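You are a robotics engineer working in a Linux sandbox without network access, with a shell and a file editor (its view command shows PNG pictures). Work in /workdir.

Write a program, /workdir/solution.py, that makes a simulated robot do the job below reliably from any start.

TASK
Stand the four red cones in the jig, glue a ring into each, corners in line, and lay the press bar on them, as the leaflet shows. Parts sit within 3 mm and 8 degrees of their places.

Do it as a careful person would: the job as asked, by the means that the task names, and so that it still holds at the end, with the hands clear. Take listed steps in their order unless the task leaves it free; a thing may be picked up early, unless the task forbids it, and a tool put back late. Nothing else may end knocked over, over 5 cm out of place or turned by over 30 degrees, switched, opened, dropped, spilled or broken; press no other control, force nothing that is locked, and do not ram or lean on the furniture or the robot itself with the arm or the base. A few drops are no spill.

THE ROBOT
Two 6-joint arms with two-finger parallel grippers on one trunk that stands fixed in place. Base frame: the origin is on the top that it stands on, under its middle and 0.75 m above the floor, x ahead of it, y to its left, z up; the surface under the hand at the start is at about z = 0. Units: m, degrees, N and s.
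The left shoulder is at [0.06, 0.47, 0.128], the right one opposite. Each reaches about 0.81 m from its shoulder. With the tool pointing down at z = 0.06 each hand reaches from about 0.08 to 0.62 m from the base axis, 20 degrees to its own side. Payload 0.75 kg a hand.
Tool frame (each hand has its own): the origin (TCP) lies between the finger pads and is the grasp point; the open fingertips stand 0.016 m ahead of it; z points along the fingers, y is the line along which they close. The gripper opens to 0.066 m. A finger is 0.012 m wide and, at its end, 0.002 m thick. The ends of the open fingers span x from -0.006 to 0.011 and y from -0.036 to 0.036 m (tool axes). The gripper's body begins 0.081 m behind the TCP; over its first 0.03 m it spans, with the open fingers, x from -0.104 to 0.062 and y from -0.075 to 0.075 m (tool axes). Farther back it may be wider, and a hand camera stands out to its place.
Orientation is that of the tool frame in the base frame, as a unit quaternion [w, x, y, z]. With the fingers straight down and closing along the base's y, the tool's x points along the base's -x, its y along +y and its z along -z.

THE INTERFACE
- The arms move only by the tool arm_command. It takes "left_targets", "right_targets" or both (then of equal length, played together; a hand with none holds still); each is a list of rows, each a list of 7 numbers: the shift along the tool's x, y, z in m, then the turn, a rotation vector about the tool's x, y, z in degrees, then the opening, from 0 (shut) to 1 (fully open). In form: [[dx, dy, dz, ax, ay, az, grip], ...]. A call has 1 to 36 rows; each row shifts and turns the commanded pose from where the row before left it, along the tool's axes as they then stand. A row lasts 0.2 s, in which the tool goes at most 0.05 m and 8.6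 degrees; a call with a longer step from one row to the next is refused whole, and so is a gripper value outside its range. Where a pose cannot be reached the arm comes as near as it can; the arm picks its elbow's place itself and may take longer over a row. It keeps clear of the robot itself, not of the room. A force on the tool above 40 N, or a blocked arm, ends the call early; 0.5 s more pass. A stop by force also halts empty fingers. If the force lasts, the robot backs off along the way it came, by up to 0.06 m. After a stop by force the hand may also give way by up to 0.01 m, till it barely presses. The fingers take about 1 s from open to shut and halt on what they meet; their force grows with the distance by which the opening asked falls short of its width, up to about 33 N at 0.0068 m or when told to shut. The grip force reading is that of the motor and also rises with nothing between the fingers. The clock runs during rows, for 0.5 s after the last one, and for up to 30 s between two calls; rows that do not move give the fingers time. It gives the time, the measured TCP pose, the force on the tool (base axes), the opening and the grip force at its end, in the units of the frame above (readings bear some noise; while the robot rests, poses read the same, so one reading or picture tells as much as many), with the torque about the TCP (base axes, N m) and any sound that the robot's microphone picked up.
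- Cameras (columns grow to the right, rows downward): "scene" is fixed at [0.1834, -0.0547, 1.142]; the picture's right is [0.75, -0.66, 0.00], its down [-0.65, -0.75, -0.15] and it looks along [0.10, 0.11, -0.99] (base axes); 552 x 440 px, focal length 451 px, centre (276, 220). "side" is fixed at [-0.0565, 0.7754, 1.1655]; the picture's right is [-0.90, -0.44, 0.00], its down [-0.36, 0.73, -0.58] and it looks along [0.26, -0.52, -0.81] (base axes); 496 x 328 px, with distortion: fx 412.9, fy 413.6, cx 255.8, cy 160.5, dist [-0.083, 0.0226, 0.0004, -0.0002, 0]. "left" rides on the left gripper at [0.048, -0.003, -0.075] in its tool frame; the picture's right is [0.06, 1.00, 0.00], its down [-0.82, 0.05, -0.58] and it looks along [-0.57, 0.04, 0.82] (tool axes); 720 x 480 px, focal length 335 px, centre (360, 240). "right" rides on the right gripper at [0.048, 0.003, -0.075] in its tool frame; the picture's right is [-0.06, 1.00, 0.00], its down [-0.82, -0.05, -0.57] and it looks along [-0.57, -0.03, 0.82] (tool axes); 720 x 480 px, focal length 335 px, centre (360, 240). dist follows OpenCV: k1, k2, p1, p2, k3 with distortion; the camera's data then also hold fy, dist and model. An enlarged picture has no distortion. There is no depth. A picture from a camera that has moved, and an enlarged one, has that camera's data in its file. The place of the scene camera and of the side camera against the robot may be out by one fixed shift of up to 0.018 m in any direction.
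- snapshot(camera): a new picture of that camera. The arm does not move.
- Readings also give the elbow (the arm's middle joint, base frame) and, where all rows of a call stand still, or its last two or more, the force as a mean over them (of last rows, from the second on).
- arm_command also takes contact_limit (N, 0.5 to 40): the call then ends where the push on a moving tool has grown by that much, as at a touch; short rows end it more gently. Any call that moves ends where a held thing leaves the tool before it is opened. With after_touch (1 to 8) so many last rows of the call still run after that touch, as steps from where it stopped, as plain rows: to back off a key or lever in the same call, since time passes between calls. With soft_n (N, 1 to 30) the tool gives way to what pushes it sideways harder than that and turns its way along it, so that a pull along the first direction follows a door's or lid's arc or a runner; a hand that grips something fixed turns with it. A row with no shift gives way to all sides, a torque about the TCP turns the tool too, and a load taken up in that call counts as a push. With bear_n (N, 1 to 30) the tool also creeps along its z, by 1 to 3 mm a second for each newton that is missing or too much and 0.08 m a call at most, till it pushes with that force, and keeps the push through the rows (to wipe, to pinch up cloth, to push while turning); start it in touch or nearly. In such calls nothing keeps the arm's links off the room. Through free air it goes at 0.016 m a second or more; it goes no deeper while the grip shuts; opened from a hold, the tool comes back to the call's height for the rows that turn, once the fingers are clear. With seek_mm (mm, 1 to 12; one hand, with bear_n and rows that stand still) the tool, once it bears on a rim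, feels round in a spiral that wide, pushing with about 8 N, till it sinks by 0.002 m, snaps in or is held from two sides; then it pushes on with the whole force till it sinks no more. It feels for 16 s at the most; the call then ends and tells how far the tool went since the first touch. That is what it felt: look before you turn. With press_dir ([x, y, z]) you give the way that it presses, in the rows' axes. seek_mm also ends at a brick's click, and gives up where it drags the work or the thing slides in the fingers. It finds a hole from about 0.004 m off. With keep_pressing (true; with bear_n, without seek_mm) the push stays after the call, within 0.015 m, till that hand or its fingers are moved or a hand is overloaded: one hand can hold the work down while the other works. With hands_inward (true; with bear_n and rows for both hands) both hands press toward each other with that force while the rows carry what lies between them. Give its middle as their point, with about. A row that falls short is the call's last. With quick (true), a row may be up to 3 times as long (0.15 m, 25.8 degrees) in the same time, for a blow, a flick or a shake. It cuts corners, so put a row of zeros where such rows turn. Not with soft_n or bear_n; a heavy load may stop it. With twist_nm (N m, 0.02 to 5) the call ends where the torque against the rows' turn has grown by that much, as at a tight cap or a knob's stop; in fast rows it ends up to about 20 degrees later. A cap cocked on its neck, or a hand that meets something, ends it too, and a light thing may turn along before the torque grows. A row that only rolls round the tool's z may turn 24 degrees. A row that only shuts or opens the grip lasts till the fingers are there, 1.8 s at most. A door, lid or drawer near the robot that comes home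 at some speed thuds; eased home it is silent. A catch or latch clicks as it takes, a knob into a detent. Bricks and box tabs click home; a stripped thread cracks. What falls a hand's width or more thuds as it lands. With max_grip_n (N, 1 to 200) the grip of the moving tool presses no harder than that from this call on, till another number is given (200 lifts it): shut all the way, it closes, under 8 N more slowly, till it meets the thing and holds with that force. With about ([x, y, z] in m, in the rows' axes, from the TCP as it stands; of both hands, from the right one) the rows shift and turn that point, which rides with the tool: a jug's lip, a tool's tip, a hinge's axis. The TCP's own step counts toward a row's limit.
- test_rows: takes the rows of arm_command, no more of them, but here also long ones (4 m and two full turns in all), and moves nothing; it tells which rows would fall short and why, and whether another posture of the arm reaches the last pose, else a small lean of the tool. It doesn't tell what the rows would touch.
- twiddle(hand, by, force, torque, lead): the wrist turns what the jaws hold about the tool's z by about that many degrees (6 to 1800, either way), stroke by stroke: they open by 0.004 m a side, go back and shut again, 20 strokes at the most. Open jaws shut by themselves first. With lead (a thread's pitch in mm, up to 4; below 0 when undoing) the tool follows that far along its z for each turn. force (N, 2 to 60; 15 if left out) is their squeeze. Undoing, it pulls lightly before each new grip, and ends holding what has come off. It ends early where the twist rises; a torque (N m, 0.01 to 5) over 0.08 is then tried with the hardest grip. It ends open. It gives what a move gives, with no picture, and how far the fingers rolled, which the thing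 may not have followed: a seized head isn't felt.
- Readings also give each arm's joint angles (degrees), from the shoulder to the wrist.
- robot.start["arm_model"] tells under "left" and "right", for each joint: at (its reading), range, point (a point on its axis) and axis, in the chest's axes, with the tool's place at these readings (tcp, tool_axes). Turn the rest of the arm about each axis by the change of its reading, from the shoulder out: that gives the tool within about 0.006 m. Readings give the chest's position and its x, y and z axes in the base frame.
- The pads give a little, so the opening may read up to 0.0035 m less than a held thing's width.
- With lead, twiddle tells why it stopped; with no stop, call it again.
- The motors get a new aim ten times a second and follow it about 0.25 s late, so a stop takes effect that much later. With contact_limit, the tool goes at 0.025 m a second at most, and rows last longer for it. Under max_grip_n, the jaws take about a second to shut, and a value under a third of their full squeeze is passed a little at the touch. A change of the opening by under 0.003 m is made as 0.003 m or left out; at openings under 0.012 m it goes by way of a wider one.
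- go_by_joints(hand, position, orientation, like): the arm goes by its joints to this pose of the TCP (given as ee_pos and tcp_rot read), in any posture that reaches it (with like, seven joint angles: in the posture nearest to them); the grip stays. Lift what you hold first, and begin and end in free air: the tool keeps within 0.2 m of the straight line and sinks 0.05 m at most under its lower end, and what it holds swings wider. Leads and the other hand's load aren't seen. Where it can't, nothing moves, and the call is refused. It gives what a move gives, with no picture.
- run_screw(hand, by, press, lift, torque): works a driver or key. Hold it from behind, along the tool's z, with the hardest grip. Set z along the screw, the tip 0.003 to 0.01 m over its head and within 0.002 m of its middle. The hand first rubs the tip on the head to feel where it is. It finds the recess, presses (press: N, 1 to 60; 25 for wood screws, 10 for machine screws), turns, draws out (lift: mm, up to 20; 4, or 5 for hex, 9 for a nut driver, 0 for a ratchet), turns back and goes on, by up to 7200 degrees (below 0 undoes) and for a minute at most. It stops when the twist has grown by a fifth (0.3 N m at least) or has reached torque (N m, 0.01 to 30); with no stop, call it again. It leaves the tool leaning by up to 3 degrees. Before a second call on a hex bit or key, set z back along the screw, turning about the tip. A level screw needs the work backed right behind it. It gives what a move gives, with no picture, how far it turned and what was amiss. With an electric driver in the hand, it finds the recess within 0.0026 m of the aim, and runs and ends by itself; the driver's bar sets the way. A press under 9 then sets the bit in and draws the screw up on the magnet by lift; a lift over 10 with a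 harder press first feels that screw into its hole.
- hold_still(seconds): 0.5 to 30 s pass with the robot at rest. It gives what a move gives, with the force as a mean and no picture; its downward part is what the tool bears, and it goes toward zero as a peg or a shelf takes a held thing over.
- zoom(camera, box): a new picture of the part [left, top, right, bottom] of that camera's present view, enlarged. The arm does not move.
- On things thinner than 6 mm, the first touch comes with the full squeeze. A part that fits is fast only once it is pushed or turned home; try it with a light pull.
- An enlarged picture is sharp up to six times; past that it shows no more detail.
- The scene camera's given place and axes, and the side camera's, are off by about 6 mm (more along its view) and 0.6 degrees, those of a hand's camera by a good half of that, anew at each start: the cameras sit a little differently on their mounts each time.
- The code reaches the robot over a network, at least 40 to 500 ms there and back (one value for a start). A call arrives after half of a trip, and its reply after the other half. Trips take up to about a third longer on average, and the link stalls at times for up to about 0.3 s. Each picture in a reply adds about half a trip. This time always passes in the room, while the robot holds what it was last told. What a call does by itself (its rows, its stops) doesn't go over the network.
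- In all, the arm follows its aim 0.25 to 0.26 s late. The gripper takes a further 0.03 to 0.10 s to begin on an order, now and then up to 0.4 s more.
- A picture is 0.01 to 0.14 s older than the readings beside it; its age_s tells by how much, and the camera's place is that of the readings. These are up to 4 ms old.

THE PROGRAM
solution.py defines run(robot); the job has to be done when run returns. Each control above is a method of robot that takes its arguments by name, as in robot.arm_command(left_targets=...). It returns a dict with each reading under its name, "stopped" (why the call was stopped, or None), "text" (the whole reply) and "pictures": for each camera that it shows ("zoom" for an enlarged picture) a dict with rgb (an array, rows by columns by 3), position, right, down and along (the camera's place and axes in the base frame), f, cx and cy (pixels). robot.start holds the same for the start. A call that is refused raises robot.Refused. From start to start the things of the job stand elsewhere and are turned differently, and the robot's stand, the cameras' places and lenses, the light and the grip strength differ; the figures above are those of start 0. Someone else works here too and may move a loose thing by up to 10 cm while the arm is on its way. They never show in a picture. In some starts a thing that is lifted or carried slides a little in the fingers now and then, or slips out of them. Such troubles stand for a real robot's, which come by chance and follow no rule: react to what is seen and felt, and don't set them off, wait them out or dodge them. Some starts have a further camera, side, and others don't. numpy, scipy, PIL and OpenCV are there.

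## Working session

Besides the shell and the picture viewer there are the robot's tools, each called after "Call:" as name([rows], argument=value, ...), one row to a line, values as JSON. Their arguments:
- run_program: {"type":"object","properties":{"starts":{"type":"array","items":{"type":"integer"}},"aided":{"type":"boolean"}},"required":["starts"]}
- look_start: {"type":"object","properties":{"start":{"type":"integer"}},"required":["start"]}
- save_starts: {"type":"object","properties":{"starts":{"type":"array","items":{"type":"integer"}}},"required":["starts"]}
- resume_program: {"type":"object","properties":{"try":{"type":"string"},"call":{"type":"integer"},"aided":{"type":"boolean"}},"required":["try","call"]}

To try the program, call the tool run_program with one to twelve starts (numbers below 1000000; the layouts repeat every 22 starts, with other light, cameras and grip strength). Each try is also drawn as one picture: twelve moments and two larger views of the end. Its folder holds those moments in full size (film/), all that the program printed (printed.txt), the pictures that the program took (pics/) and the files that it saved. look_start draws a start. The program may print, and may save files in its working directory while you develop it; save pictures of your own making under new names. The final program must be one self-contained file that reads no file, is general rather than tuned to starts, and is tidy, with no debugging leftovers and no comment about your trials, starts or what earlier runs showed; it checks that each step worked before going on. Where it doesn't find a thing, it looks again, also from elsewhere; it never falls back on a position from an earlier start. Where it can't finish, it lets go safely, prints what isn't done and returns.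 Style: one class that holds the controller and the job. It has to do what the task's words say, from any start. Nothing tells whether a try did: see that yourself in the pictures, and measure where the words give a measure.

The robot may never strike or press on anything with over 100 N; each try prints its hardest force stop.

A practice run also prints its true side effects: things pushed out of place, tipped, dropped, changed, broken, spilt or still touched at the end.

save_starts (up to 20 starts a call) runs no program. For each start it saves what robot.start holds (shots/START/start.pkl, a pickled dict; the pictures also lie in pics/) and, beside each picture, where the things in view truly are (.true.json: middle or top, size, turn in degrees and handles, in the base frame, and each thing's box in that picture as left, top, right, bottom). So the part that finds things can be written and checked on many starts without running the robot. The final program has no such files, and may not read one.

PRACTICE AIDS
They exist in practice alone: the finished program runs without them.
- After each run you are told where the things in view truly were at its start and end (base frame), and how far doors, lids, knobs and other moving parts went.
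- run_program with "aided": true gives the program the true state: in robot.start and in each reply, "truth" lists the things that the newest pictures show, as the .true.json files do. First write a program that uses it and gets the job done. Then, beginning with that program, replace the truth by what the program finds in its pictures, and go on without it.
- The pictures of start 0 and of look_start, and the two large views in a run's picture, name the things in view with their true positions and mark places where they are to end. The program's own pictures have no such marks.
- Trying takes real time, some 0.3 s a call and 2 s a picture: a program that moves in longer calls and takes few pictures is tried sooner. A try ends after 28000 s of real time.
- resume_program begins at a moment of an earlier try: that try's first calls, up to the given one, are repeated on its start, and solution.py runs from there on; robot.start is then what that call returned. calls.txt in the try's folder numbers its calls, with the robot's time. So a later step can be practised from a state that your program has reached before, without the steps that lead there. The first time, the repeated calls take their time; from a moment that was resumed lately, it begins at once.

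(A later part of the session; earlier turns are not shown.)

```bash
cd /workdir && ls runs runs/016*/ | head -120 && cut -c1-220 runs/016*/log.txt | grep -v -e creep -e TEXT | sed -n 1,200p
```

```text
runs:
003_start4
004_start4
005_start4
006_start4
007_start2
007_start4
007_start5
008_start2
009_start4
010_start4
011_start2
011_start4
012_start4
012_start9
013_start18
013_start4
014_start4
015_start4
016_start4

runs/016_start4/:
calls.txt
cp_hover.pkl
film
film.png
log.txt
o003_right.jpg
o005_left.jpg
o006_right.jpg
o007_left.jpg
o008_right.jpg
o010_right.jpg
o011_left.jpg
o012_right.jpg
o014_right.jpg
o015_left.jpg
o016_right.jpg
o018_right.jpg
o019_left.jpg
o020_right.jpg
o022_right.jpg
o023_left.jpg
o024_right.jpg
o026_right.jpg
o027_left.jpg
o028_right.jpg
o030_right.jpg
o031_left.jpg
o032_right.jpg
o034_right.jpg
o035_left.jpg
o036_right.jpg
o038_right.jpg
o039_left.jpg
o040_right.jpg
o042_right.jpg
o043_left.jpg
o044_right.jpg
o046_right.jpg
o047_left.jpg
o048_right.jpg
o050_right.jpg
o051_left.jpg
o052_right.jpg
o054_right.jpg
o055_left.jpg
o056_right.jpg
o058_right.jpg
o059_left.jpg
o060_right.jpg
o062_right.jpg
o063_left.jpg
o064_right.jpg
pics
printed.txt
solution.py
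[0 248s]  route 112 gap 17 cpu 0.9
[2 263s] r q [ 82.  20. 109. -91.  83. -52.] dq [  83.5   13.   -27.5 -190.8   38.1   86.5] e [-0.85  0.33  0.13  0.24  0.25 -0.82] flip [-1  1  1  0  1  0] mm [ 5.7 -5.  -3.1] w 21.0
[3 263s]  fit right bottle sh 0.72 n 139 odd 68 d [ 0.4 -3.6  5.5  3.2  0.2  5.9] local [  -5.5 -125.5    2.9   40.2   -0.4   27.2] truth err [-4.04 -3.11  2.05] yaw 174.0 tilt 142
[3 263s]  route 55 gap 22 cpu 0.0
[4 271s] l q [-50.  29.  77. -55.  65.  90.] dq [-50.   50.9  -5.6 -56.1 -46.2  90.6] e [-0.96 -0.24  0.64  1.43 -0.32 -1.23] flip [-1  0  0 -1 -1  0] mm [-7.8 -0.3 -5.2] w 65.9
[5 271s]  fit left  jig sh 0.90 n 44 odd 1 d [-0.1 -0.3 -0.2  1.  -0.4  0.5] local  
[5 271s]  fit left  bottle sh 0.86 n 86 odd 2 d [-0.2  1.  -2.6 -2.2 -0.7  2.2] local [  -2.7 -125.     1.4   40.6   -0.5   26.4] truth err [-5.25 -1.9   1.76] yaw 174.0 tilt 142
[5 271s]  fit left  cone 2 sh 0.98 n 131 odd 2 d [ 0.1 -0.2  0.3  0.1 -0.1  0.5] local [  -0.1   -0.2 -119.8   -0.   -50.1  116.6] truth err [-5.74 -4.48  0.14] yaw -30.0 tilt 0
[6 271s]  fit right bottle sh 0.81 n 154 odd 1 d [0.  0.  0.5 0.5 0.1 0. ] local [  -3.4 -124.9    1.8   40.3   -0.4   26.8] truth err [-5.06 -1.98  1.42] yaw 174.0 tilt 142
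[7 271s]  fit left  cone 2 sh 0.98 n 298 odd 1 d [ 0.   0.   0.1 -0.4 -0.1  0.1] local [  -0.1   -0.2 -119.7    0.   -50.   116.6] truth err [-5.66 -4.36  0.12] yaw -30.0 tilt 0
[7 271s]  fit left  bottle sh 0.80 n 44 odd 8 d [ 0.7  0.   0.9  0.3 -1.1  0.2] local [  -4.4 -124.9    2.4   40.2   -0.4   27. ] truth err [-4.65 -0.51  0.87] yaw 174.0 tilt 142
[8 271s]  fit right bottle sh 0.83 n 159 odd 0 d [-0.  -0.1 -0.2 -0.1  0.   0. ] local [  -4.2 -125.     2.3   40.2   -0.4   26.9] truth err [-4.65 -0.52  0.87] yaw 174.0 tilt 142
TIP 8 [-1.11 -1.69 21.58]
[8 271s] CHECKPOINT hover call 8
   offsets {'left': array([ 0.51, -0.02, -0.46, -2.32,  1.27, -4.26]), 'right': array([-0.29, -0.02,  0.13, -0.72,  2.22, -2.9 ])}
[9 277s] r q [ 86.  20. 114. -95.  85. -44.] dq [ 3.9 -0.9  5.2 -3.6  1.2  7.8] e [ 0.08  0.28 -0.35  0.04  0.23 -0.04] flip [ 1 -1  0  0  0  0] mm [-0.4  1.1 -0. ] w 21.0
[10 277s]  fit right bottle sh 0.81 n 154 odd 0 d [-0.   0.   1.1  0.1 -0.   0. ] local [  -5.4 -125.     2.9   40.1   -0.4   27. ] truth err [-4.97 -0.4   1.03] yaw -179.0 tilt 145
[11 277s]  fit left  cone 2 sh 0.98 n 294 odd 14 d [-0.1 -0.  -0.   0.3 -0.  -0.5] local [  -0.1   -0.1 -119.7   -0.1  -50.   116.5] truth err [-5.68 -4.46  0.06] yaw -30.0 tilt 0
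[11 277s]  fit left  bottle sh 0.83 n 53 odd 3 d [ 0.1  0.  -0.4  1.  -0.4  0.9] local [  -5.  -125.     2.7   40.2   -0.4   27. ] truth err [-4.62  0.1   0.08] yaw -179.0 tilt 145
[12 277s]  fit right bottle sh 0.73 n 153 odd 1 d [-0.  -0.  -0.7 -0.1  0.  -0. ] local [  -4.3 -125.     2.3   40.3   -0.4   26.9] truth err [-4.63  0.09  0.11] yaw -179.0 tilt 145
TIP 12 [-26.73   1.63  15.21]
[13 281s] r q [ 86.  20. 115. -96.  85. -42.] dq [ 0.   0.4  0.6 -0.1 -0.1  1. ] e [ 0.08 -0.28  0.41 -0.42 -0.03  0.53] flip [ 0  1  0  0 -1  0] mm [-0.7 -0.3  1.2] w 21.0
[14 281s]  fit right bottle sh 0.79 n 151 odd 0 d [-0.  -0.   0.1  0.  -0.   0. ] local [  -4.4 -125.     2.4   40.2   -0.4   26.9] truth err [-4.53  0.21  1.03] yaw -178.0 tilt 145
[15 281s]  fit left  cone 2 sh 0.98 n 296 odd 7 d [-0.1 -0.  -0.   0.1 -0.  -0.2] local [  -0.2   -0.1 -119.7   -0.1  -50.   116.5] truth err [-5.82 -4.51  0.06] yaw -30.0 tilt 0
[15 281s]  fit left  bottle sh 0.66 n 61 odd 1 d [ 0.  -0.  -0.1  0.2 -0.1  0. ] local [  -4.4 -125.     2.3   40.3   -0.4   26.9] truth err [-4.37  0.36  1.06] yaw -178.0 tilt 145
[16 281s]  fit right bottle sh 0.73 n 153 odd 1 d [-0.  -0.  -0.4 -0.1  0.  -0. ] local [  -3.9 -125.1    2.1   40.3   -0.4   26.8] truth err [-4.38  0.34  1.07] yaw -178.0 tilt 145
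TIP 16 [-27.34  -0.09  11.15]
[17 285s] r q [ 86.  21. 115. -95.  85. -43.] dq [-0.   0.8 -0.5  0.7  0.3 -0.4] e [ 0.04 -0.03  0.22  0.1  -0.16 -0.36] flip [ 0  0 -1  1  1 -1] mm [-0.3 -0.6 -1.3] w 21.0
[18 285s]  fit right bottle sh 0.76 n 146 odd 0 d [-0.  -0.   0.1  0.  -0.   0. ] local [  -4.  -125.1    2.1   40.3   -0.4   26.8] truth err [-4.18 -0.11 -0.46] yaw -179.0 tilt 145
[19 285s]  fit left  cone 2 sh 0.98 n 298 odd 2 d [-0.  -0.   0.   0.  -0.  -0.1] local [  -0.2   -0.  -119.7   -0.1  -50.   116.5] truth err [-5.87 -4.53  0.04] yaw -30.0 tilt 0
[19 285s]  fit left  bottle sh 0.73 n 78 odd 4 d [-0.6 -0.3 -0.8 -0.1 -0.5 -0.1] local [  -3.3 -125.1    1.7   40.3   -0.5   26.8] truth err [-4.49 -0.23 -0.13] yaw -179.0 tilt 145
[20 285s]  fit right bottle sh 0.70 n 149 odd 0 d [-0.   0.  -0.3 -0.1 -0.  -0. ] local [  -3.  -125.1    1.5   40.4   -0.5   26.8] truth err [-4.5  -0.24 -0.13] yaw -179.0 tilt 145
TIP 20 [-27.82  -1.74   6.34]
[21 290s] r q [ 86.  22. 114. -95.  85. -43.] dq [ 0.   1.1 -1.   0.5  1.1  0.5] e [-0.02 -0.    0.1  -0.18 -0.33  0.14] flip [0 0 0 0 0 1] mm [ 0.1  0.8 -0.8] w 21.0
[22 290s]  fit right bottle sh 0.77 n 149 odd 0 d [-0.  -0.   0.1  0.  -0.   0. ] local [  -3.1 -125.1    1.6   40.4   -0.5   26.8] truth err [-4.93 -0.74  1.03] yaw -180.0 tilt 145
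[23 290s]  fit left  cone 2 sh 0.97 n 290 odd 1 d [-0.  -0.  -0.   0.  -0.  -0.1] local [  -0.2   -0.  -119.7   -0.1  -50.   116.5] truth err [-5.96 -4.49  0.02] yaw -30.0 tilt 0
[23 290s]  fit left  bottle sh 0.70 n 87 odd 15 d [-0.9 -0.5 -0.6  0.5 -0.7  0.4] local [  -2.6 -125.2    1.3   40.4   -0.5   26.8] truth err [-5.25 -0.93 -0.24] yaw -180.0 tilt 145
[24 290s]  fit right bottle sh 0.71 n 149 odd 0 d [-0.  -0.  -0.2 -0.  -0.  -0. ] local [  -2.4 -125.2    1.2   40.4   -0.5   26.7] truth err [-5.25 -0.93 -0.23] yaw -180.0 tilt 145
TIP 24 [-27.56  -0.35   3.34]
[25 295s] r q [ 86.  23. 113. -94.  87. -42.] dq [ 0.1  1.  -0.8  0.5  1.3  0.5] e [-0.02  0.01  0.04  0.12  0.27 -0.14] flip [0 0 0 0 0 0] mm [ 0.2 -1.2  0.1] w 21.0
[26 295s]  fit right bottle sh 0.74 n 142 odd 0 d [0.  0.  0.1 0.  0.  0. ] local [  -2.5 -125.2    1.2   40.4   -0.5   26.8] truth err [-4.92 -0.7  -0.09] yaw 179.0 tilt 146
[27 295s]  fit left  cone 2 sh 0.94 n 285 odd 1 d [-0. -0. -0.  0. -0. -0.] local [  -0.1    0.  -119.8   -0.1  -50.1  116.5] truth err [-6.04 -4.41 -0.  ] yaw -30.0 tilt 0
[27 295s]  fit left  bottle sh 0.68 n 92 odd 3 d [-0.3 -0.1 -0.6  0.3 -1.2 -0.9] local [  -2.  -125.2    0.9   40.4   -0.5   26.7] truth err [-4.4   0.05  0.52] yaw 179.0 tilt 146
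[28 295s]  fit right bottle sh 0.63 n 131 odd 0 d [-0. -0. -0. -0. -0.  0.] local [  -1.9 -125.2    0.9   40.4   -0.5   26.7] truth err [-4.4   0.04  0.52] yaw 179.0 tilt 146
TIP 28 [-26.15  -0.51   1.78]
[29 302s] r q [ 86.  23. 113. -93.  87. -42.] dq [ 0.1  0.7 -0.2  0.3  0.3  0.5] e [-0.13 -0.06 -0.26  0.37 -0.01 -0.39] flip [0 0 0 0 0 0] mm [ 0.9 -0.5  0.5] w 21.0
[30 302s]  fit right bottle sh 0.76 n 140 odd 0 d [ 0.   0.   0.1  0.   0.  -0. ] local [  -2.  -125.2    1.    40.4   -0.5   26.8] truth err [-4.3  -0.12  1.27] yaw 178.0 tilt 145
[31 302s]  fit left  cone 2 sh 0.95 n 287 odd 1 d [-0. -0.  0.  0. -0. -0.] local [  -0.     0.  -119.9   -0.1  -50.1  116.5] truth err [-6.13 -4.54 -0.02] yaw -30.0 tilt 0
[31 302s]  fit left  bottle sh 0.69 n 103 odd 6 d [ 0.1  0.2  0.3 -0.2 -0.7 -0.5] local [  -2.3 -125.2    1.1   40.4   -0.5   26.8] truth err [-4.02  0.51  1.72] yaw 178.0 tilt 145
[32 302s]  fit right bottle sh 0.68 n 136 odd 0 d [-0.  -0.  -0.1 -0.  -0.  -0. ] local [  -2.2 -125.2    1.    40.4   -0.5   26.8] truth err [-4.02  0.51  0.72] yaw 178.0 tilt 145
TIP 32 [-25.82   0.46  -0.95]
[33 309s] r q [ 86.  21. 113. -94.  87. -44.] dq [ 0.2 -2.6  0.1 -0.3 -0.4 -2.3] e [-0.09  0.44 -0.36  0.04  0.16  0.56] flip [ 0 -1  1 -1 -1 -1] mm [ 0.7  0.9 -1.3] w 21.0
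[34 309s]  fit right bottle sh 0.74 n 141 odd 0 d [0.  0.  0.1 0.  0.  0. ] local [  -2.2 -125.2    1.1   40.4   -0.5   26.8] truth err [-4.54  1.1   1.49] yaw 179.0 tilt 145
[35 309s]  fit left  cone 2 sh 0.96 n 293 odd 1 d [-0.  0. -0.  0. -0. -0.] local [  -0.1    0.1 -119.9   -0.1  -50.1  116.5] truth err [-6.17 -4.64 -0.03] yaw -30.0 tilt 0
[35 309s]  fit left  bottle sh 0.82 n 53 odd 2 d [ 0.1  0.  -0.2  0.4 -0.2  0.5] local [  -2.1 -125.2    1.    40.4   -0.5   26.8] truth err [-3.45  1.36  0.88] yaw 179.0 tilt 145
[36 309s]  fit right bottle sh 0.76 n 161 odd 1 d [ 0. -0.  0.  0.  0. -0.] local [  -2.1 -125.2    1.    40.4   -0.5   26.8] truth err [-3.45  1.36 -0.12] yaw 179.0 tilt 145
TIP 36 [-26.09   1.68  14.13]
[37 314s] r q [ 84.  18. 118. -95.  86. -43.] dq [-2.3 -3.6  5.6 -1.8 -1.7  1.5] e [ 0.25 -0.15 -0.11  0.09  0.2  -0.3 ] flip [-1  0  0  0  0  1] mm [-1.5  0.6  1.7] w 21.0
[38 314s]  fit right bottle sh 0.74 n 142 odd 0 d [ 0.  -0.   0.1  0.   0.   0. ] local [  -2.2 -125.2    1.    40.4   -0.5   26.8] truth err [-4.39  1.2   0.53] yaw 179.0 tilt 146
[39 314s]  fit left  cone 2 sh 0.94 n 289 odd 1 d [-0. -0. -0.  0. -0. -0.] local [  -0.1    0.1 -119.9   -0.1  -50.1  116.5] truth err [-6.22 -4.64 -0.03] yaw -30.0 tilt 0
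[39 314s]  fit left  bottle sh 0.88 n 37 odd 0 d [ 0.  -0.   0.   0.2 -0.1  0.1] local [  -2.2 -125.2    1.1   40.4   -0.5   26.8] truth err [-4.33  1.28  0.35] yaw 179.0 tilt 146
[40 314s]  fit right cone 2 sh 0.94 n 45 odd 41 d [ 1.1  0.3  1.6 -6.9  0.3 -4.1] local [   0.9   -0.9 -118.3    3.5  -44.3  112.4] truth err [-1.59  0.88 -4.07] yaw -30.0 tilt 0
[40 314s]  fit right bottle sh 0.83 n 155 odd 0 d [ 0.  -0.  -0.2 -0.   0.  -0. ] local [  -2.  -125.2    1.    40.4   -0.5   26.8] truth err [-4.36  1.21  0.34] yaw 179.0 tilt 146
TIP 40 [-18.67 -28.82  21.65]
[41 318s] r q [ 83.  20. 117. -96.  85. -41.] dq [-0.7  2.4 -1.  -0.6 -0.4  1.4] e [-0.15 -0.1   0.16 -0.24 -0.05  0.06] flip [ 0  1 -1  0  0  0] mm [ 0.8 -0.6  0.5] w 21.0
[42 318s]  fit right bottle sh 0.73 n 141 odd 0 d [ 0.  -0.   0.1  0.   0.   0. ] local [  -2.1 -125.2    1.    40.4   -0.5   26.8] truth err [-4.3   0.96  0.19] yaw 179.0 tilt 146
[43 318s]  fit left  cone 2 sh 0.94 n 278 odd 41 d [-1.2 -0.3 -1.7  6.9 -0.5  3.8] local [  -0.1    0.1 -120.    -0.3  -50.1  116.2] truth err [-6.44 -4.65 -0.32] yaw -30.0 tilt 0
[43 318s]  fit left  bottle sh 0.80 n 83 odd 1 d [ 0.1  0.2 -0.  -0.6 -0.   0. ] local [  -2.1 -125.2    1.    40.4   -0.5   26.8] truth err [-4.68  1.    0.42] yaw 179.0 tilt 146
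[44 318s]  fit right bottle sh 0.72 n 139 odd 0 d [ 0. -0. -0. -0.  0. -0.] local [  -2.  -125.2    1.    40.4   -0.5   26.8] truth err [-4.68  0.    0.42] yaw 179.0 tilt 146
TIP 44 [ -9.01 -18.23   6.85]
[45 324s] r q [ 84.  19. 118. -95.  85. -41.] dq [ 0.6 -0.9  1.3  0.6  0.2  0.3] e [-0.    0.32 -0.36  0.11 -0.07 -0.09] flip [ 1 -1  1  1  1  0] mm [ 0.2  1.5 -1.2] w 21.0
[46 324s]  fit right bottle sh 0.73 n 141 odd 0 d [ 0.  -0.   0.1  0.  -0.   0. ] local [  -2.1 -125.2    1.    40.4   -0.5   26.8] truth err [-4.78  1.3   1.28] yaw 179.0 tilt 145
[47 324s]  fit left  cone 2 sh 0.93 n 285 odd 0 d [-0.  -0.  -0.  -0.   0.   0.1] local [  -0.1    0.1 -120.1   -0.2  -50.1  116.3] truth err [-6.4  -4.64 -0.25] yaw -30.0 tilt 0
[47 324s]  fit left  bottle sh 0.79 n 72 odd 0 d [ 0.   0.   0.1 -0.1 -0.3 -0. ] local [  -2.2 -125.2    1.1   40.4   -0.5   26.8] truth err [-4.77  1.58  0.34] yaw 179.0 tilt 145
[48 324s]  fit right cone 2 sh 0.87 n 40 odd 40 d [ 1.7  0.7  1.6 -6.7 -1.7  0.5] local [   1.6   -1.2 -118.4    1.6  -43.5  116.7] truth err [-2.91  1.79  0.23] yaw -30.0 tilt 0
[48 324s]  fit right bottle sh 0.78 n 145 odd 0 d [ 0.  -0.  -0.1 -0.   0.  -0. ] local [  -2.1 -125.2    1.    40.4   -0.5   26.8] truth err [-4.78  1.52  0.33] yaw 179.0 tilt 145
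TIP 48 [-15.39 -28.34   5.43]
[49 328s] r q [ 84.  19. 118. -96.  85. -41.] dq [-0.2  0.9 -1.  -0.3 -0.2 -0.1] e [ 0.11 -0.85  1.17 -0.1  -0.25  0.25] flip [-1  1 -1 -1 -1 -1] mm [-1.3 -3.8  0.7] w 21.0
[50 328s]  fit right bottle sh 0.73 n 141 odd 0 d [-0.  -0.   0.1  0.  -0.   0. ] local [  -2.2 -125.2    1.1   40.4   -0.5   26.8] truth err [-5.28  0.68  0.64] yaw 179.0 tilt 145
[51 328s]  fit left  cone 2 sh 0.92 n 273 odd 38 d [-1.7 -0.7 -1.6  6.7  1.7 -0.3] local [  -0.1    0.1 -120.     0.   -50.1  116.4] truth err [-6.13 -4.7  -0.1 ] yaw -30.0 tilt 0
[51 328s]  fit left  bottle sh 0.82 n 85 odd 3 d [ 0.   0.   0.1  0.4 -0.  -0.4] local [  -2.3 -125.2    1.1   40.4   -0.5   26.8] truth err [-5.79  0.63  0.69] yaw 179.0 tilt 145
[52 328s]  fit right cone 2 sh 0.87 n 39 odd 29 d [ 1.1  0.8  1.5 -5.5 -1.7 -0.2] local [   1.4   -0.5 -118.5    1.2  -44.6  116.2] truth err [-3.7   0.95 -0.32] yaw -30.0 tilt 0
[52 328s]  fit right bottle sh 0.75 n 141 odd 0 d [ 0.  -0.  -0.1 -0.   0.  -0. ] local [  -2.2 -125.3    1.1   40.4   -0.5   26.8] truth err [-5.8   0.58  0.68] yaw 179.0 tilt 145
TIP 52 [-14.02 -26.37   5.36]
[53 333s] r q [ 84.  21. 117. -96.  85. -41.] dq [ 0.   1.2 -0.7  0.1  0.3  0.5] e [-0.22  0.11 -0.49 -0.1  -0.26 -0.42] flip [0 0 0 0 1 1] mm [1.6 1.9 0.8] w 21.0
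[54 333s]  fit right bottle sh 0.68 n 131 odd 0 d [ 0. -0.  0.  0. -0.  0.] local [  -2.2 -125.3    1.1   40.4   -0.5   26.8] truth err [-4.8   1.16  1.21] yaw 179.0 tilt 145
[55 333s]  fit left  cone 2 sh 0.92 n 273 odd 29 d [-1.1 -0.8 -1.5  5.4  1.6  0.2] local [  -0.1    0.1 -120.     0.1  -50.2  116.3] truth err [-6.07 -4.7  -0.19] yaw -30.0 tilt 0
[55 333s]  fit left  bottle sh 0.73 n 94 odd 0 d [ 0.   0.   0.  -0.1 -0.1 -0.1] local [  -2.2 -125.3    1.1   40.4   -0.5   26.8] truth err [-4.85  0.24  1.31] yaw 179.0 tilt 145
[56 333s]  fit right bottle sh 0.72 n 136 odd 0 d [-0. -0.  0.  0.  0.  0.] local [  -2.2 -125.3    1.1   40.4   -0.5   26.8] truth err [-4.85  0.24  1.31] yaw 179.0 tilt 145
TIP 56 [-10.76 -15.92   1.79]
[57 338s] r q [ 84.  21. 118. -96.  86. -39.] dq [ 0.3 -0.5  1.9  0.   0.3  1.5] e [ 0.08  0.43 -0.59 -0.02  0.67  0.45] flip [ 1 -1  1  0  0  0] mm [-0.2  1.4  1.3] w 21.0
[58 338s]  fit right bottle sh 0.67 n 125 odd 1 d [ 0.  0.  0. -0.  0.  0.] local [  -2.3 -125.3    1.1   40.4   -0.5   26.8] truth err [-4.83  1.22  0.82] yaw 179.0 tilt 147
[59 338s]  fit left  cone 2 sh 0.92 n 277 odd 17 d [-0.   0.4 -0.2  0.7  0.   0.1] local [   0.3    0.4 -120.2   -0.2  -50.8  116.4] truth err [-6.25 -4.98 -1.08] yaw -30.0 tilt 1
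[59 338s]  fit left  bottle sh 0.75 n 90 odd 9 d [ 0.1  0.4  0.1 -0.8 -1.  -0.6] local [  -2.3 -125.2    1.1   40.4   -0.5   26.8] truth err [-4.72  2.15  1.51] yaw 179.0 tilt 147
[60 338s]  fit right bottle sh 0.65 n 119 odd 1 d [0. 0. 0. 0. 0. 0.] local [  -2.3 -125.2    1.1   40.4   -0.5   26.8] truth err [-3.72  2.15  1.51] yaw 179.0 tilt 147
TIP 60 [-12.61 -19.61  -0.63]
[61 344s] r q [ 84.  17. 119. -95.  85. -42.] dq [-0.1 -3.4  0.5  0.5 -1.3 -3.5] e [ 0.23 -0.22  0.5   0.06 -0.1  -0.1 ] flip [ 0  0  0  1 -1 -1] mm [-1.6 -1.1 -1. ] w 21.0
[62 344s]  fit right bottle sh 0.75 n 142 odd 2 d [ 0.  0.  0.  0.  0. -0.] local [  -2.4 -125.2    1.2   40.4   -0.5   26.8] truth err [-4.62  1.81  1.67] yaw 179.0 tilt 146
[63 344s]  fit left  cone 2 sh 0.93 n 283 odd 4 d [-0.   0.1 -0.1  0.2  0.  -0. ] local [   0.4    0.5 -120.2   -0.3  -50.9  116.4] truth err [-6.28 -5.15 -1.09] yaw -30.0 tilt 1
[63 344s]  fit left  bottle sh 0.86 n 43 odd 4 d [ 0.   0.1 -0.   1.2  0.1  0.3] local [  -2.3 -125.2    1.2   40.4   -0.5   26.8] truth err [-3.92  1.68  0.69] yaw 179.0 tilt 146
[64 344s]  fit right cone 2 sh 0.94 n 44 odd 49 d [-0.6  1.5  1.7 -7.7 -0.1 -1.2] local [   1.6    2.  -118.5    3.4  -44.3  115.3] truth err [-2.38  2.77 -2.16] yaw -30.0 tilt 1
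[64 344s]  fit right bottle sh 0.71 n 132 odd 1 d [ 0.  0. -0. -0.  0.  0.] local [  -2.3 -125.2    1.2   40.4   -0.5   26.8] truth err [-3.95  1.61  0.68] yaw 179.0 tilt 146
TIP 64 [-18.27 -31.67  15.19]
[64 344s] END cpu 29.263482881
```

```bash
cd /workdir && cat dev/plan1.py dev/plan2.py dev/lib.py dev/mont.py dev/shape.py; cat runs/016*/printed.txt; ls runs/016*/film; cat shots/4/pics/000_scene.true.json | head -80
```

```text
exec(open('/workdir/dev/lib.py').read())
import time
def truth_of(st):
    T={}
    for f in glob.glob(f'shots/{st}/pics/*true.json'):
        for t in json.load(open(f))['things']: T[(t['name'],*t['centre'])]=t
    return list(T.values())
def job_of(st):
    S=pickle.load(open(f'shots/{st}/start.pkl','rb'));J=Assembly(Record(start=S));n={}
    T=truth_of(st);c=np.array([t['centre'] for t in T if 'cone' in t['name']])
    J.set_on_bench('jig',pose((c[:,0].min()+.013,c[:,1].min()-.308,0)),1)
    for t in T:
        k=[k for k in KINDS if k in t['name']]
        if not k: continue
        k=k[0];name=J.missing(k)[0]
        if k=='cone':
            R=turn((t['yaw']-90)*Z)@CONE_LYING[:3,:3];F=pose(t['centre']+R[:,2]*.0495,R)
        else: F=pose([*t['centre'][:2],0],turn((t['yaw']-(0 if k=='bottle' else 90))*Z))
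        J.set_on_bench(name,F,1)
    for h in SIDE: J.arms[h].reading=PARKED.copy()
    return J
if __name__=='__main__':
  for st in map(int,sys.argv[1:]):
    J=job_of(st);print(st,J.place('jig')[:2,3],J.missing(*KINDS))
    for socket in range(4):
        t=time.time()
        seats = [pose((0, SOCKET_Y[socket], CONE_SEAT), turn(60 * k * Z)) for k in range(6)]
        loose = [name for name in J.things("cone") if J.nodes[name].parent is None]
        name = max(loose, key=lambda cone: J.place(cone)[0, 3] + 0.2 * J.place(cone)[1, 3])
        goals = [J.place("jig") @ seat for seat in seats]
        on=lambda g:J.best_goal("left", name, g, goals, 0.075, ["jig"])
        try: g=J.best_grasp('left',name,cone_grasps(),lambda g:on(g)[1])
        except RuntimeError as e: print(e);break
        k,c=on(g);T=J.place(name)@g;G=goals[k]@g
        print('  ',socket,'slant',round(angle_between(g[:3,2],-Z)),'pick',J.posture('left',T).round(),'z %.0f'%(T[2,3]*1e3),'put',J.posture('left',G).round(),'head %.0f cost %.0f gap %.0f t %.1f'%(heading(G[:,2]),c,1e3*J.gaps('left',J.posture('left',G),['jig'],(name,inv(g)))[0].min(),time.time()-t))
        J.set_node(name,'jig',seats[k],SLACK)
exec(open('/workdir/dev/plan1.py').read().split("if __name__")[0])
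def seated(st):
    J=job_of(st)
    for k,n in enumerate(J.things('cone')): J.set_node(n,'jig',pose((0,SOCKET_Y[k],CONE_SEAT)),SLACK)
    return J
if __name__=='__main__':
  for st in map(int,sys.argv[1:]):
    J=seated(st);B=J.place('bottle');print(st,J.place('jig')[:2,3],B[:2,3],round(heading(B[:,0])))
    for p in (50,60,68):
        out=[]
        for hd in (0,180,90,-90):
          for roll in (0,180):
            g=pose((0,0,.045),tool_axes(hd,p,roll))@pose((-.004,0,-.006));T=B@g
            c=J.strain('right',[T@pose(-STAND_OFF*Z),T,raised(T,.03)],('bottle','bench'))
            if c<np.inf: out.append(f'h{hd} r{roll} c{c:.0f}')
        print('  p',p,out)
    if st not in (0,9,15,18): continue
    for p,roll in ((60,0),(68,0),(60,180)):
        g=pose((0,0,.045),tool_axes(0,p,roll))@pose((-.004,0,-.006))
        for sock in range(4):
            out=[]
            for tilt in (30,45,55,65,75):
                best=(np.inf,)
                for az in range(0,360,30):
                  for sp in range(0,360,30):
                    R=tool_axes(az,tilt,sp);tip=carry(J.place('jig'),[.029*np.cos(np.radians(az)),SOCKET_Y[sock]+.029*np.sin(np.radians(az)),CONE_SEAT-.004])
                    T=pose(tip,R)@pose(-.108*Z)@g
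                    if T[2,2]>.2: continue
                    c=J.strain('right',[T],(f'cone {sock+1}',),('bottle',inv(g)))
                    if c<best[0]: best=(round(c),az,sp)
                out.append(f'{tilt}:{best}')
            print('    p',p,'r',roll,'s',sock,*out)
import glob,json,pickle,os,sys
open('/tmp/all.py','w').write(''.join(open(f).read() for f in sorted(glob.glob('/workdir/src/*.py'))));exec(compile(open('/tmp/all.py').read(),'/tmp/all.py','exec'))
np.set_printoptions(precision=2, suppress=True, linewidth=170)
def load(f):
    c=json.load(open(f[:-4]+'.json'));c['rgb']=cv2.imread(f)[...,::-1].copy();return c
def overlay(view,items,sc=1,blockers=()):
    im=np.clip(255*(view.rgb[...,::-1]*0.8)**0.8,0,255).astype(np.uint8);im=cv2.resize(im,None,fx=sc,fy=sc,interpolation=cv2.INTER_CUBIC)
    for parts,rel in items:
        e=visible_edges(view,parts,rel,blockers,3)
        for u in project(view,carry(rel,e.points)): cv2.circle(im,(int(u[0]*sc),int(u[1]*sc)),0,(0,255,0),-1)
    return im
def grid(ims,cols,out='/workdir/v/a.png'):
    H=max(i.shape[0] for i in ims);W=max(i.shape[1] for i in ims);M=np.zeros((-(-len(ims)//cols)*H,cols*W,3),np.uint8)
    for k,i in enumerate(ims): M[k//cols*H:k//cols*H+i.shape[0],k%cols*W:k%cols*W+i.shape[1]]=i
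    cv2.imwrite(out,M)
#!/usr/bin/env python3
"""mont.py out cols scale files..."""
import sys,cv2,numpy as np,os
out,cols,sc=sys.argv[1],int(sys.argv[2]),float(sys.argv[3])
ims=[]
for f in sys.argv[4:]:
    crop=None
    if ':' in f: f,c=f.split(':'); crop=[int(x) for x in c.split(',')]
    i=cv2.imread(f)
    if crop: i=i[crop[1]:crop[3],crop[0]:crop[2]]
    i=cv2.resize(i,None,fx=sc,fy=sc,interpolation=cv2.INTER_AREA if sc<1 else cv2.INTER_CUBIC)
    i=(255*(i/255.)**0.8).astype(np.uint8)
    cv2.putText(i,os.path.basename(f)[:-4],(3,12),0,0.45,(0,255,255),1); ims.append(i)
H=max(i.shape[0] for i in ims);W=max(i.shape[1] for i in ims)
rows=(len(ims)+cols-1)//cols
M=np.zeros((rows*H,cols*W,3),np.uint8)
for k,i in enumerate(ims): M[k//cols*H:k//cols*H+i.shape[0],k%cols*W:k%cols*W+i.shape[1]]=i
cv2.imwrite(out,M)
exec(open('/workdir/dev/plan1.py').read().split("if __name__")[0])
from scipy.spatial import cKDTree
def shape_fit(model,P,free,views,rounds=(3,3,2,2,2,2),anchor=None):
    """views: list of Record(view, rel, blockers(list of (parts, pose)))"""
    P=dict(P)
    for reach in rounds:
        parts=model(P);alt=[model({**P,k:P[k]+.3}) for k in free];rows=[];rs=[];sh=[]
        for j,w in enumerate(views):
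            e=visible_edges(w.view,parts,w.rel,w.blockers,3);px=project(w.view,carry(w.rel,e.points))
            off,wt=match_edges(w.view,e,px,reach);Jm=np.zeros((len(off),len(free)+6*len(views)))
            Jm[:,len(free)+6*j:][:,:6]=np.einsum('ni,nik->nk',e.normals,pixel_motion(w.view,w.rel,e.points))
            for i,a in enumerate(alt):
                e2=visible_edges(w.view,a,w.rel,w.blockers,1);p2=project(w.view,carry(w.rel,e2.points))
                d,k=cKDTree(np.c_[p2,e2.normals*10]).query(np.c_[px,e.normals*10])
                Jm[:,i]=np.where(d<3,((p2[k]-px)*e.normals).sum(1),0)/.3
            ww=np.sqrt(wt/(1+(off/(reach/2.5))**2)**2);rows.append(Jm*ww[:,None]);rs.append(off*ww);sh.append(((abs(off)<1.3)&(wt>.12)).mean())
        Jm=np.vstack(rows);r=np.concatenate(rs);H=Jm.T@Jm+.15*np.eye(Jm.shape[1]);x=np.linalg.solve(H,Jm.T@r)
        for i,k in enumerate(free): P[k]+=x[i]
        for j,w in enumerate(views): w.rel=w.rel@from_twist(x[len(free)+6*j:][:6])
    sd=np.sqrt(np.diag(inv(H)))
    print({k:f'{P[k]:.2f}±{sd[i]:.2f}' for i,k in enumerate(free)});print(np.round(sh,2))
    return P
def view_at(J,f,hand):
    p=load(f);J.arms[hand].reading=solve_arm(hand,camera_pose(p)@inv(CAMERA_MOUNT[hand]));return J.view_of(hand,p)
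00_214s.png
01_228s.png
02_240s.png
03_240s.png
04_258s.png
05_272s.png
06_286s.png
07_302s.png
08_318s.png
09_318s.png
10_336s.png
11_347s.png
{"time_s": 0.0, "things": [{"name": "red cone", "centre": [0.27, 0.284, 0.018], "size": [0.082, 0.071, 0.099], "yaw": 95.0, "tilt": 71, "foot_top_z": [-0.032, 0.067], "box": [131, 213, 163, 253]}, {"name": "cream ring", "centre": [0.13, -0.001, 0.008], "size": [0.067, 0.058, 0.016], "yaw": -94.0, "tilt": 0, "foot_top_z": [0.0, 0.016], "box": [253, 270, 279, 293]}, {"name": "red cone", "centre": [0.27, 0.396, 0.018], "size": [0.082, 0.071, 0.099], "yaw": 86.0, "tilt": 71, "foot_top_z": [-0.032, 0.067], "box": [89, 217, 121, 257]}, {"name": "cream ring", "centre": [0.151, -0.349, 0.008], "size": [0.067, 0.058, 0.016], "yaw": 12.0, "tilt": 0, "foot_top_z": [0.0, 0.016], "box": [390, 251, 415, 275]}, {"name": "red cone", "centre": [0.4, 0.286, 0.018], "size": [0.082, 0.071, 0.099], "yaw": 84.0, "tilt": 71, "foot_top_z": [-0.032, 0.067], "box": [133, 166, 164, 204]}, {"name": "cream ring", "centre": [0.25, -0.361, 0.008], "size": [0.067, 0.058, 0.016], "yaw": 41.0, "tilt": 0, "foot_top_z": [0.0, 0.016], "box": [390, 212, 414, 236]}, {"name": "red cone", "centre": [0.4, 0.394, 0.018], "size": [0.082, 0.071, 0.099], "yaw": 93.0, "tilt": 71, "foot_top_z": [-0.032, 0.067], "box": [88, 168, 120, 207]}, {"name": "cream ring", "centre": [0.337, -0.492, 0.008], "size": [0.067, 0.058, 0.016], "yaw": 22.0, "tilt": 0, "foot_top_z": [0.0, 0.016], "box": [434, 177, 459, 199]}, {"name": "press bar", "centre": [0.412, -0.024, 0.024], "size": [0.456, 0.056, 0.048], "yaw": -96.0, "tilt": 0, "foot_top_z": [0.0, 0.048], "box": [180, 163, 354, 187]}, {"name": "gel glue bottle", "centre": [0.447, -0.332, 0.054], "size": [0.034, 0.023, 0.108], "yaw": -122.0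, "tilt": 0, "foot_top_z": [0.0, 0.108], "box": [374, 139, 391, 159]}]}
```

View /workdir/runs/016_start4/film.png

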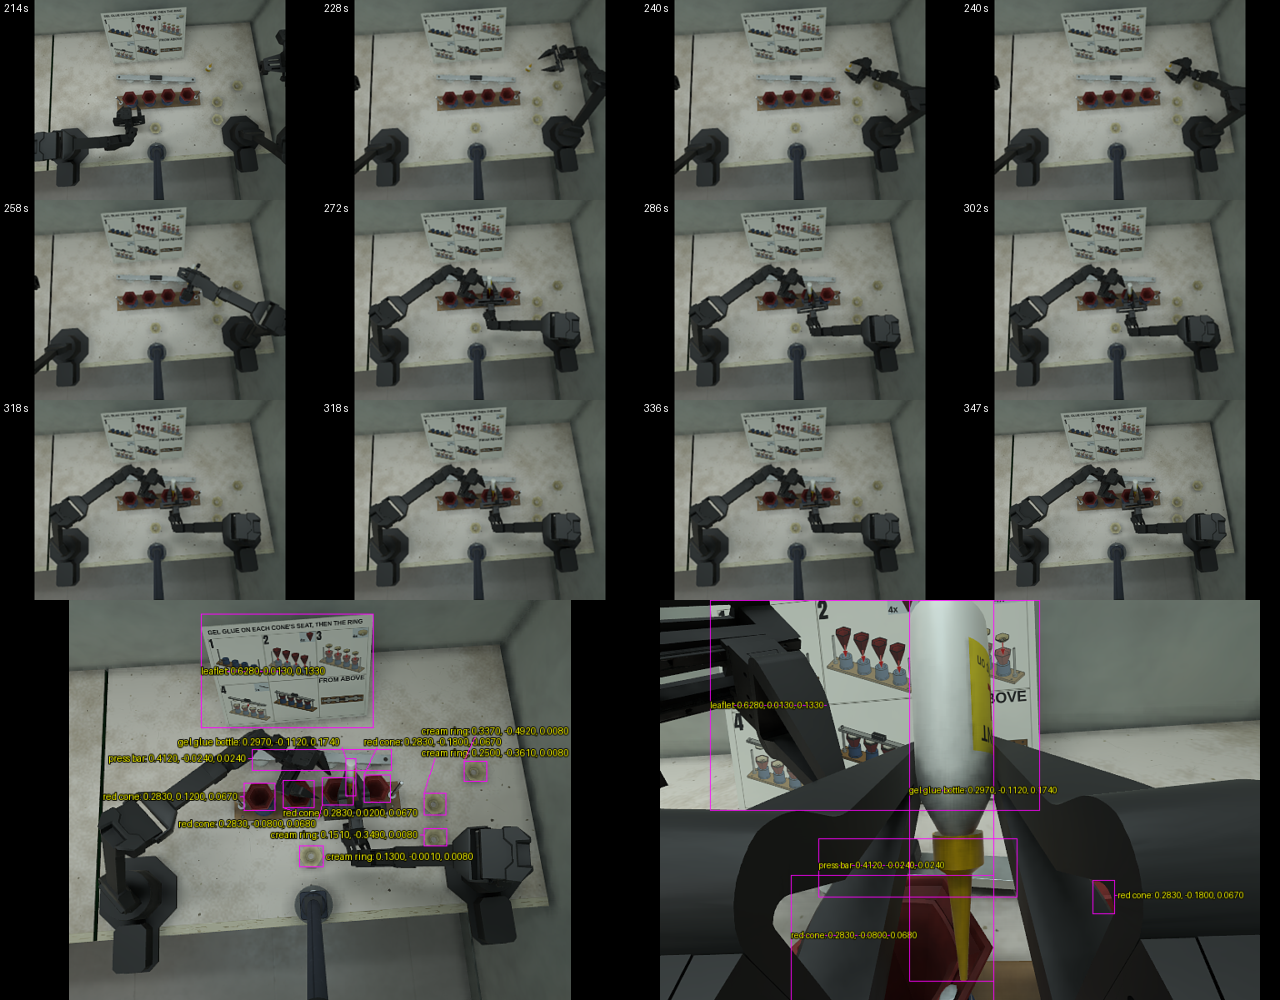

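```bash
cd /workdir && python3 dev/mont.py v/a.png 3 0.7 runs/016_start4/o{005,031,035,059,063}_left.jpg runs/016_start4/o040_right.jpg; ls v; ls start0/pics
```

```text
a.png
b.png
mleft.png
mright.png
sc0.png
sc12.png
sc18.png
sc6.png
000_left.json
000_left.png
000_right.json
000_right.png
000_scene.json
000_scene.png
000_side.json
000_side.png
```

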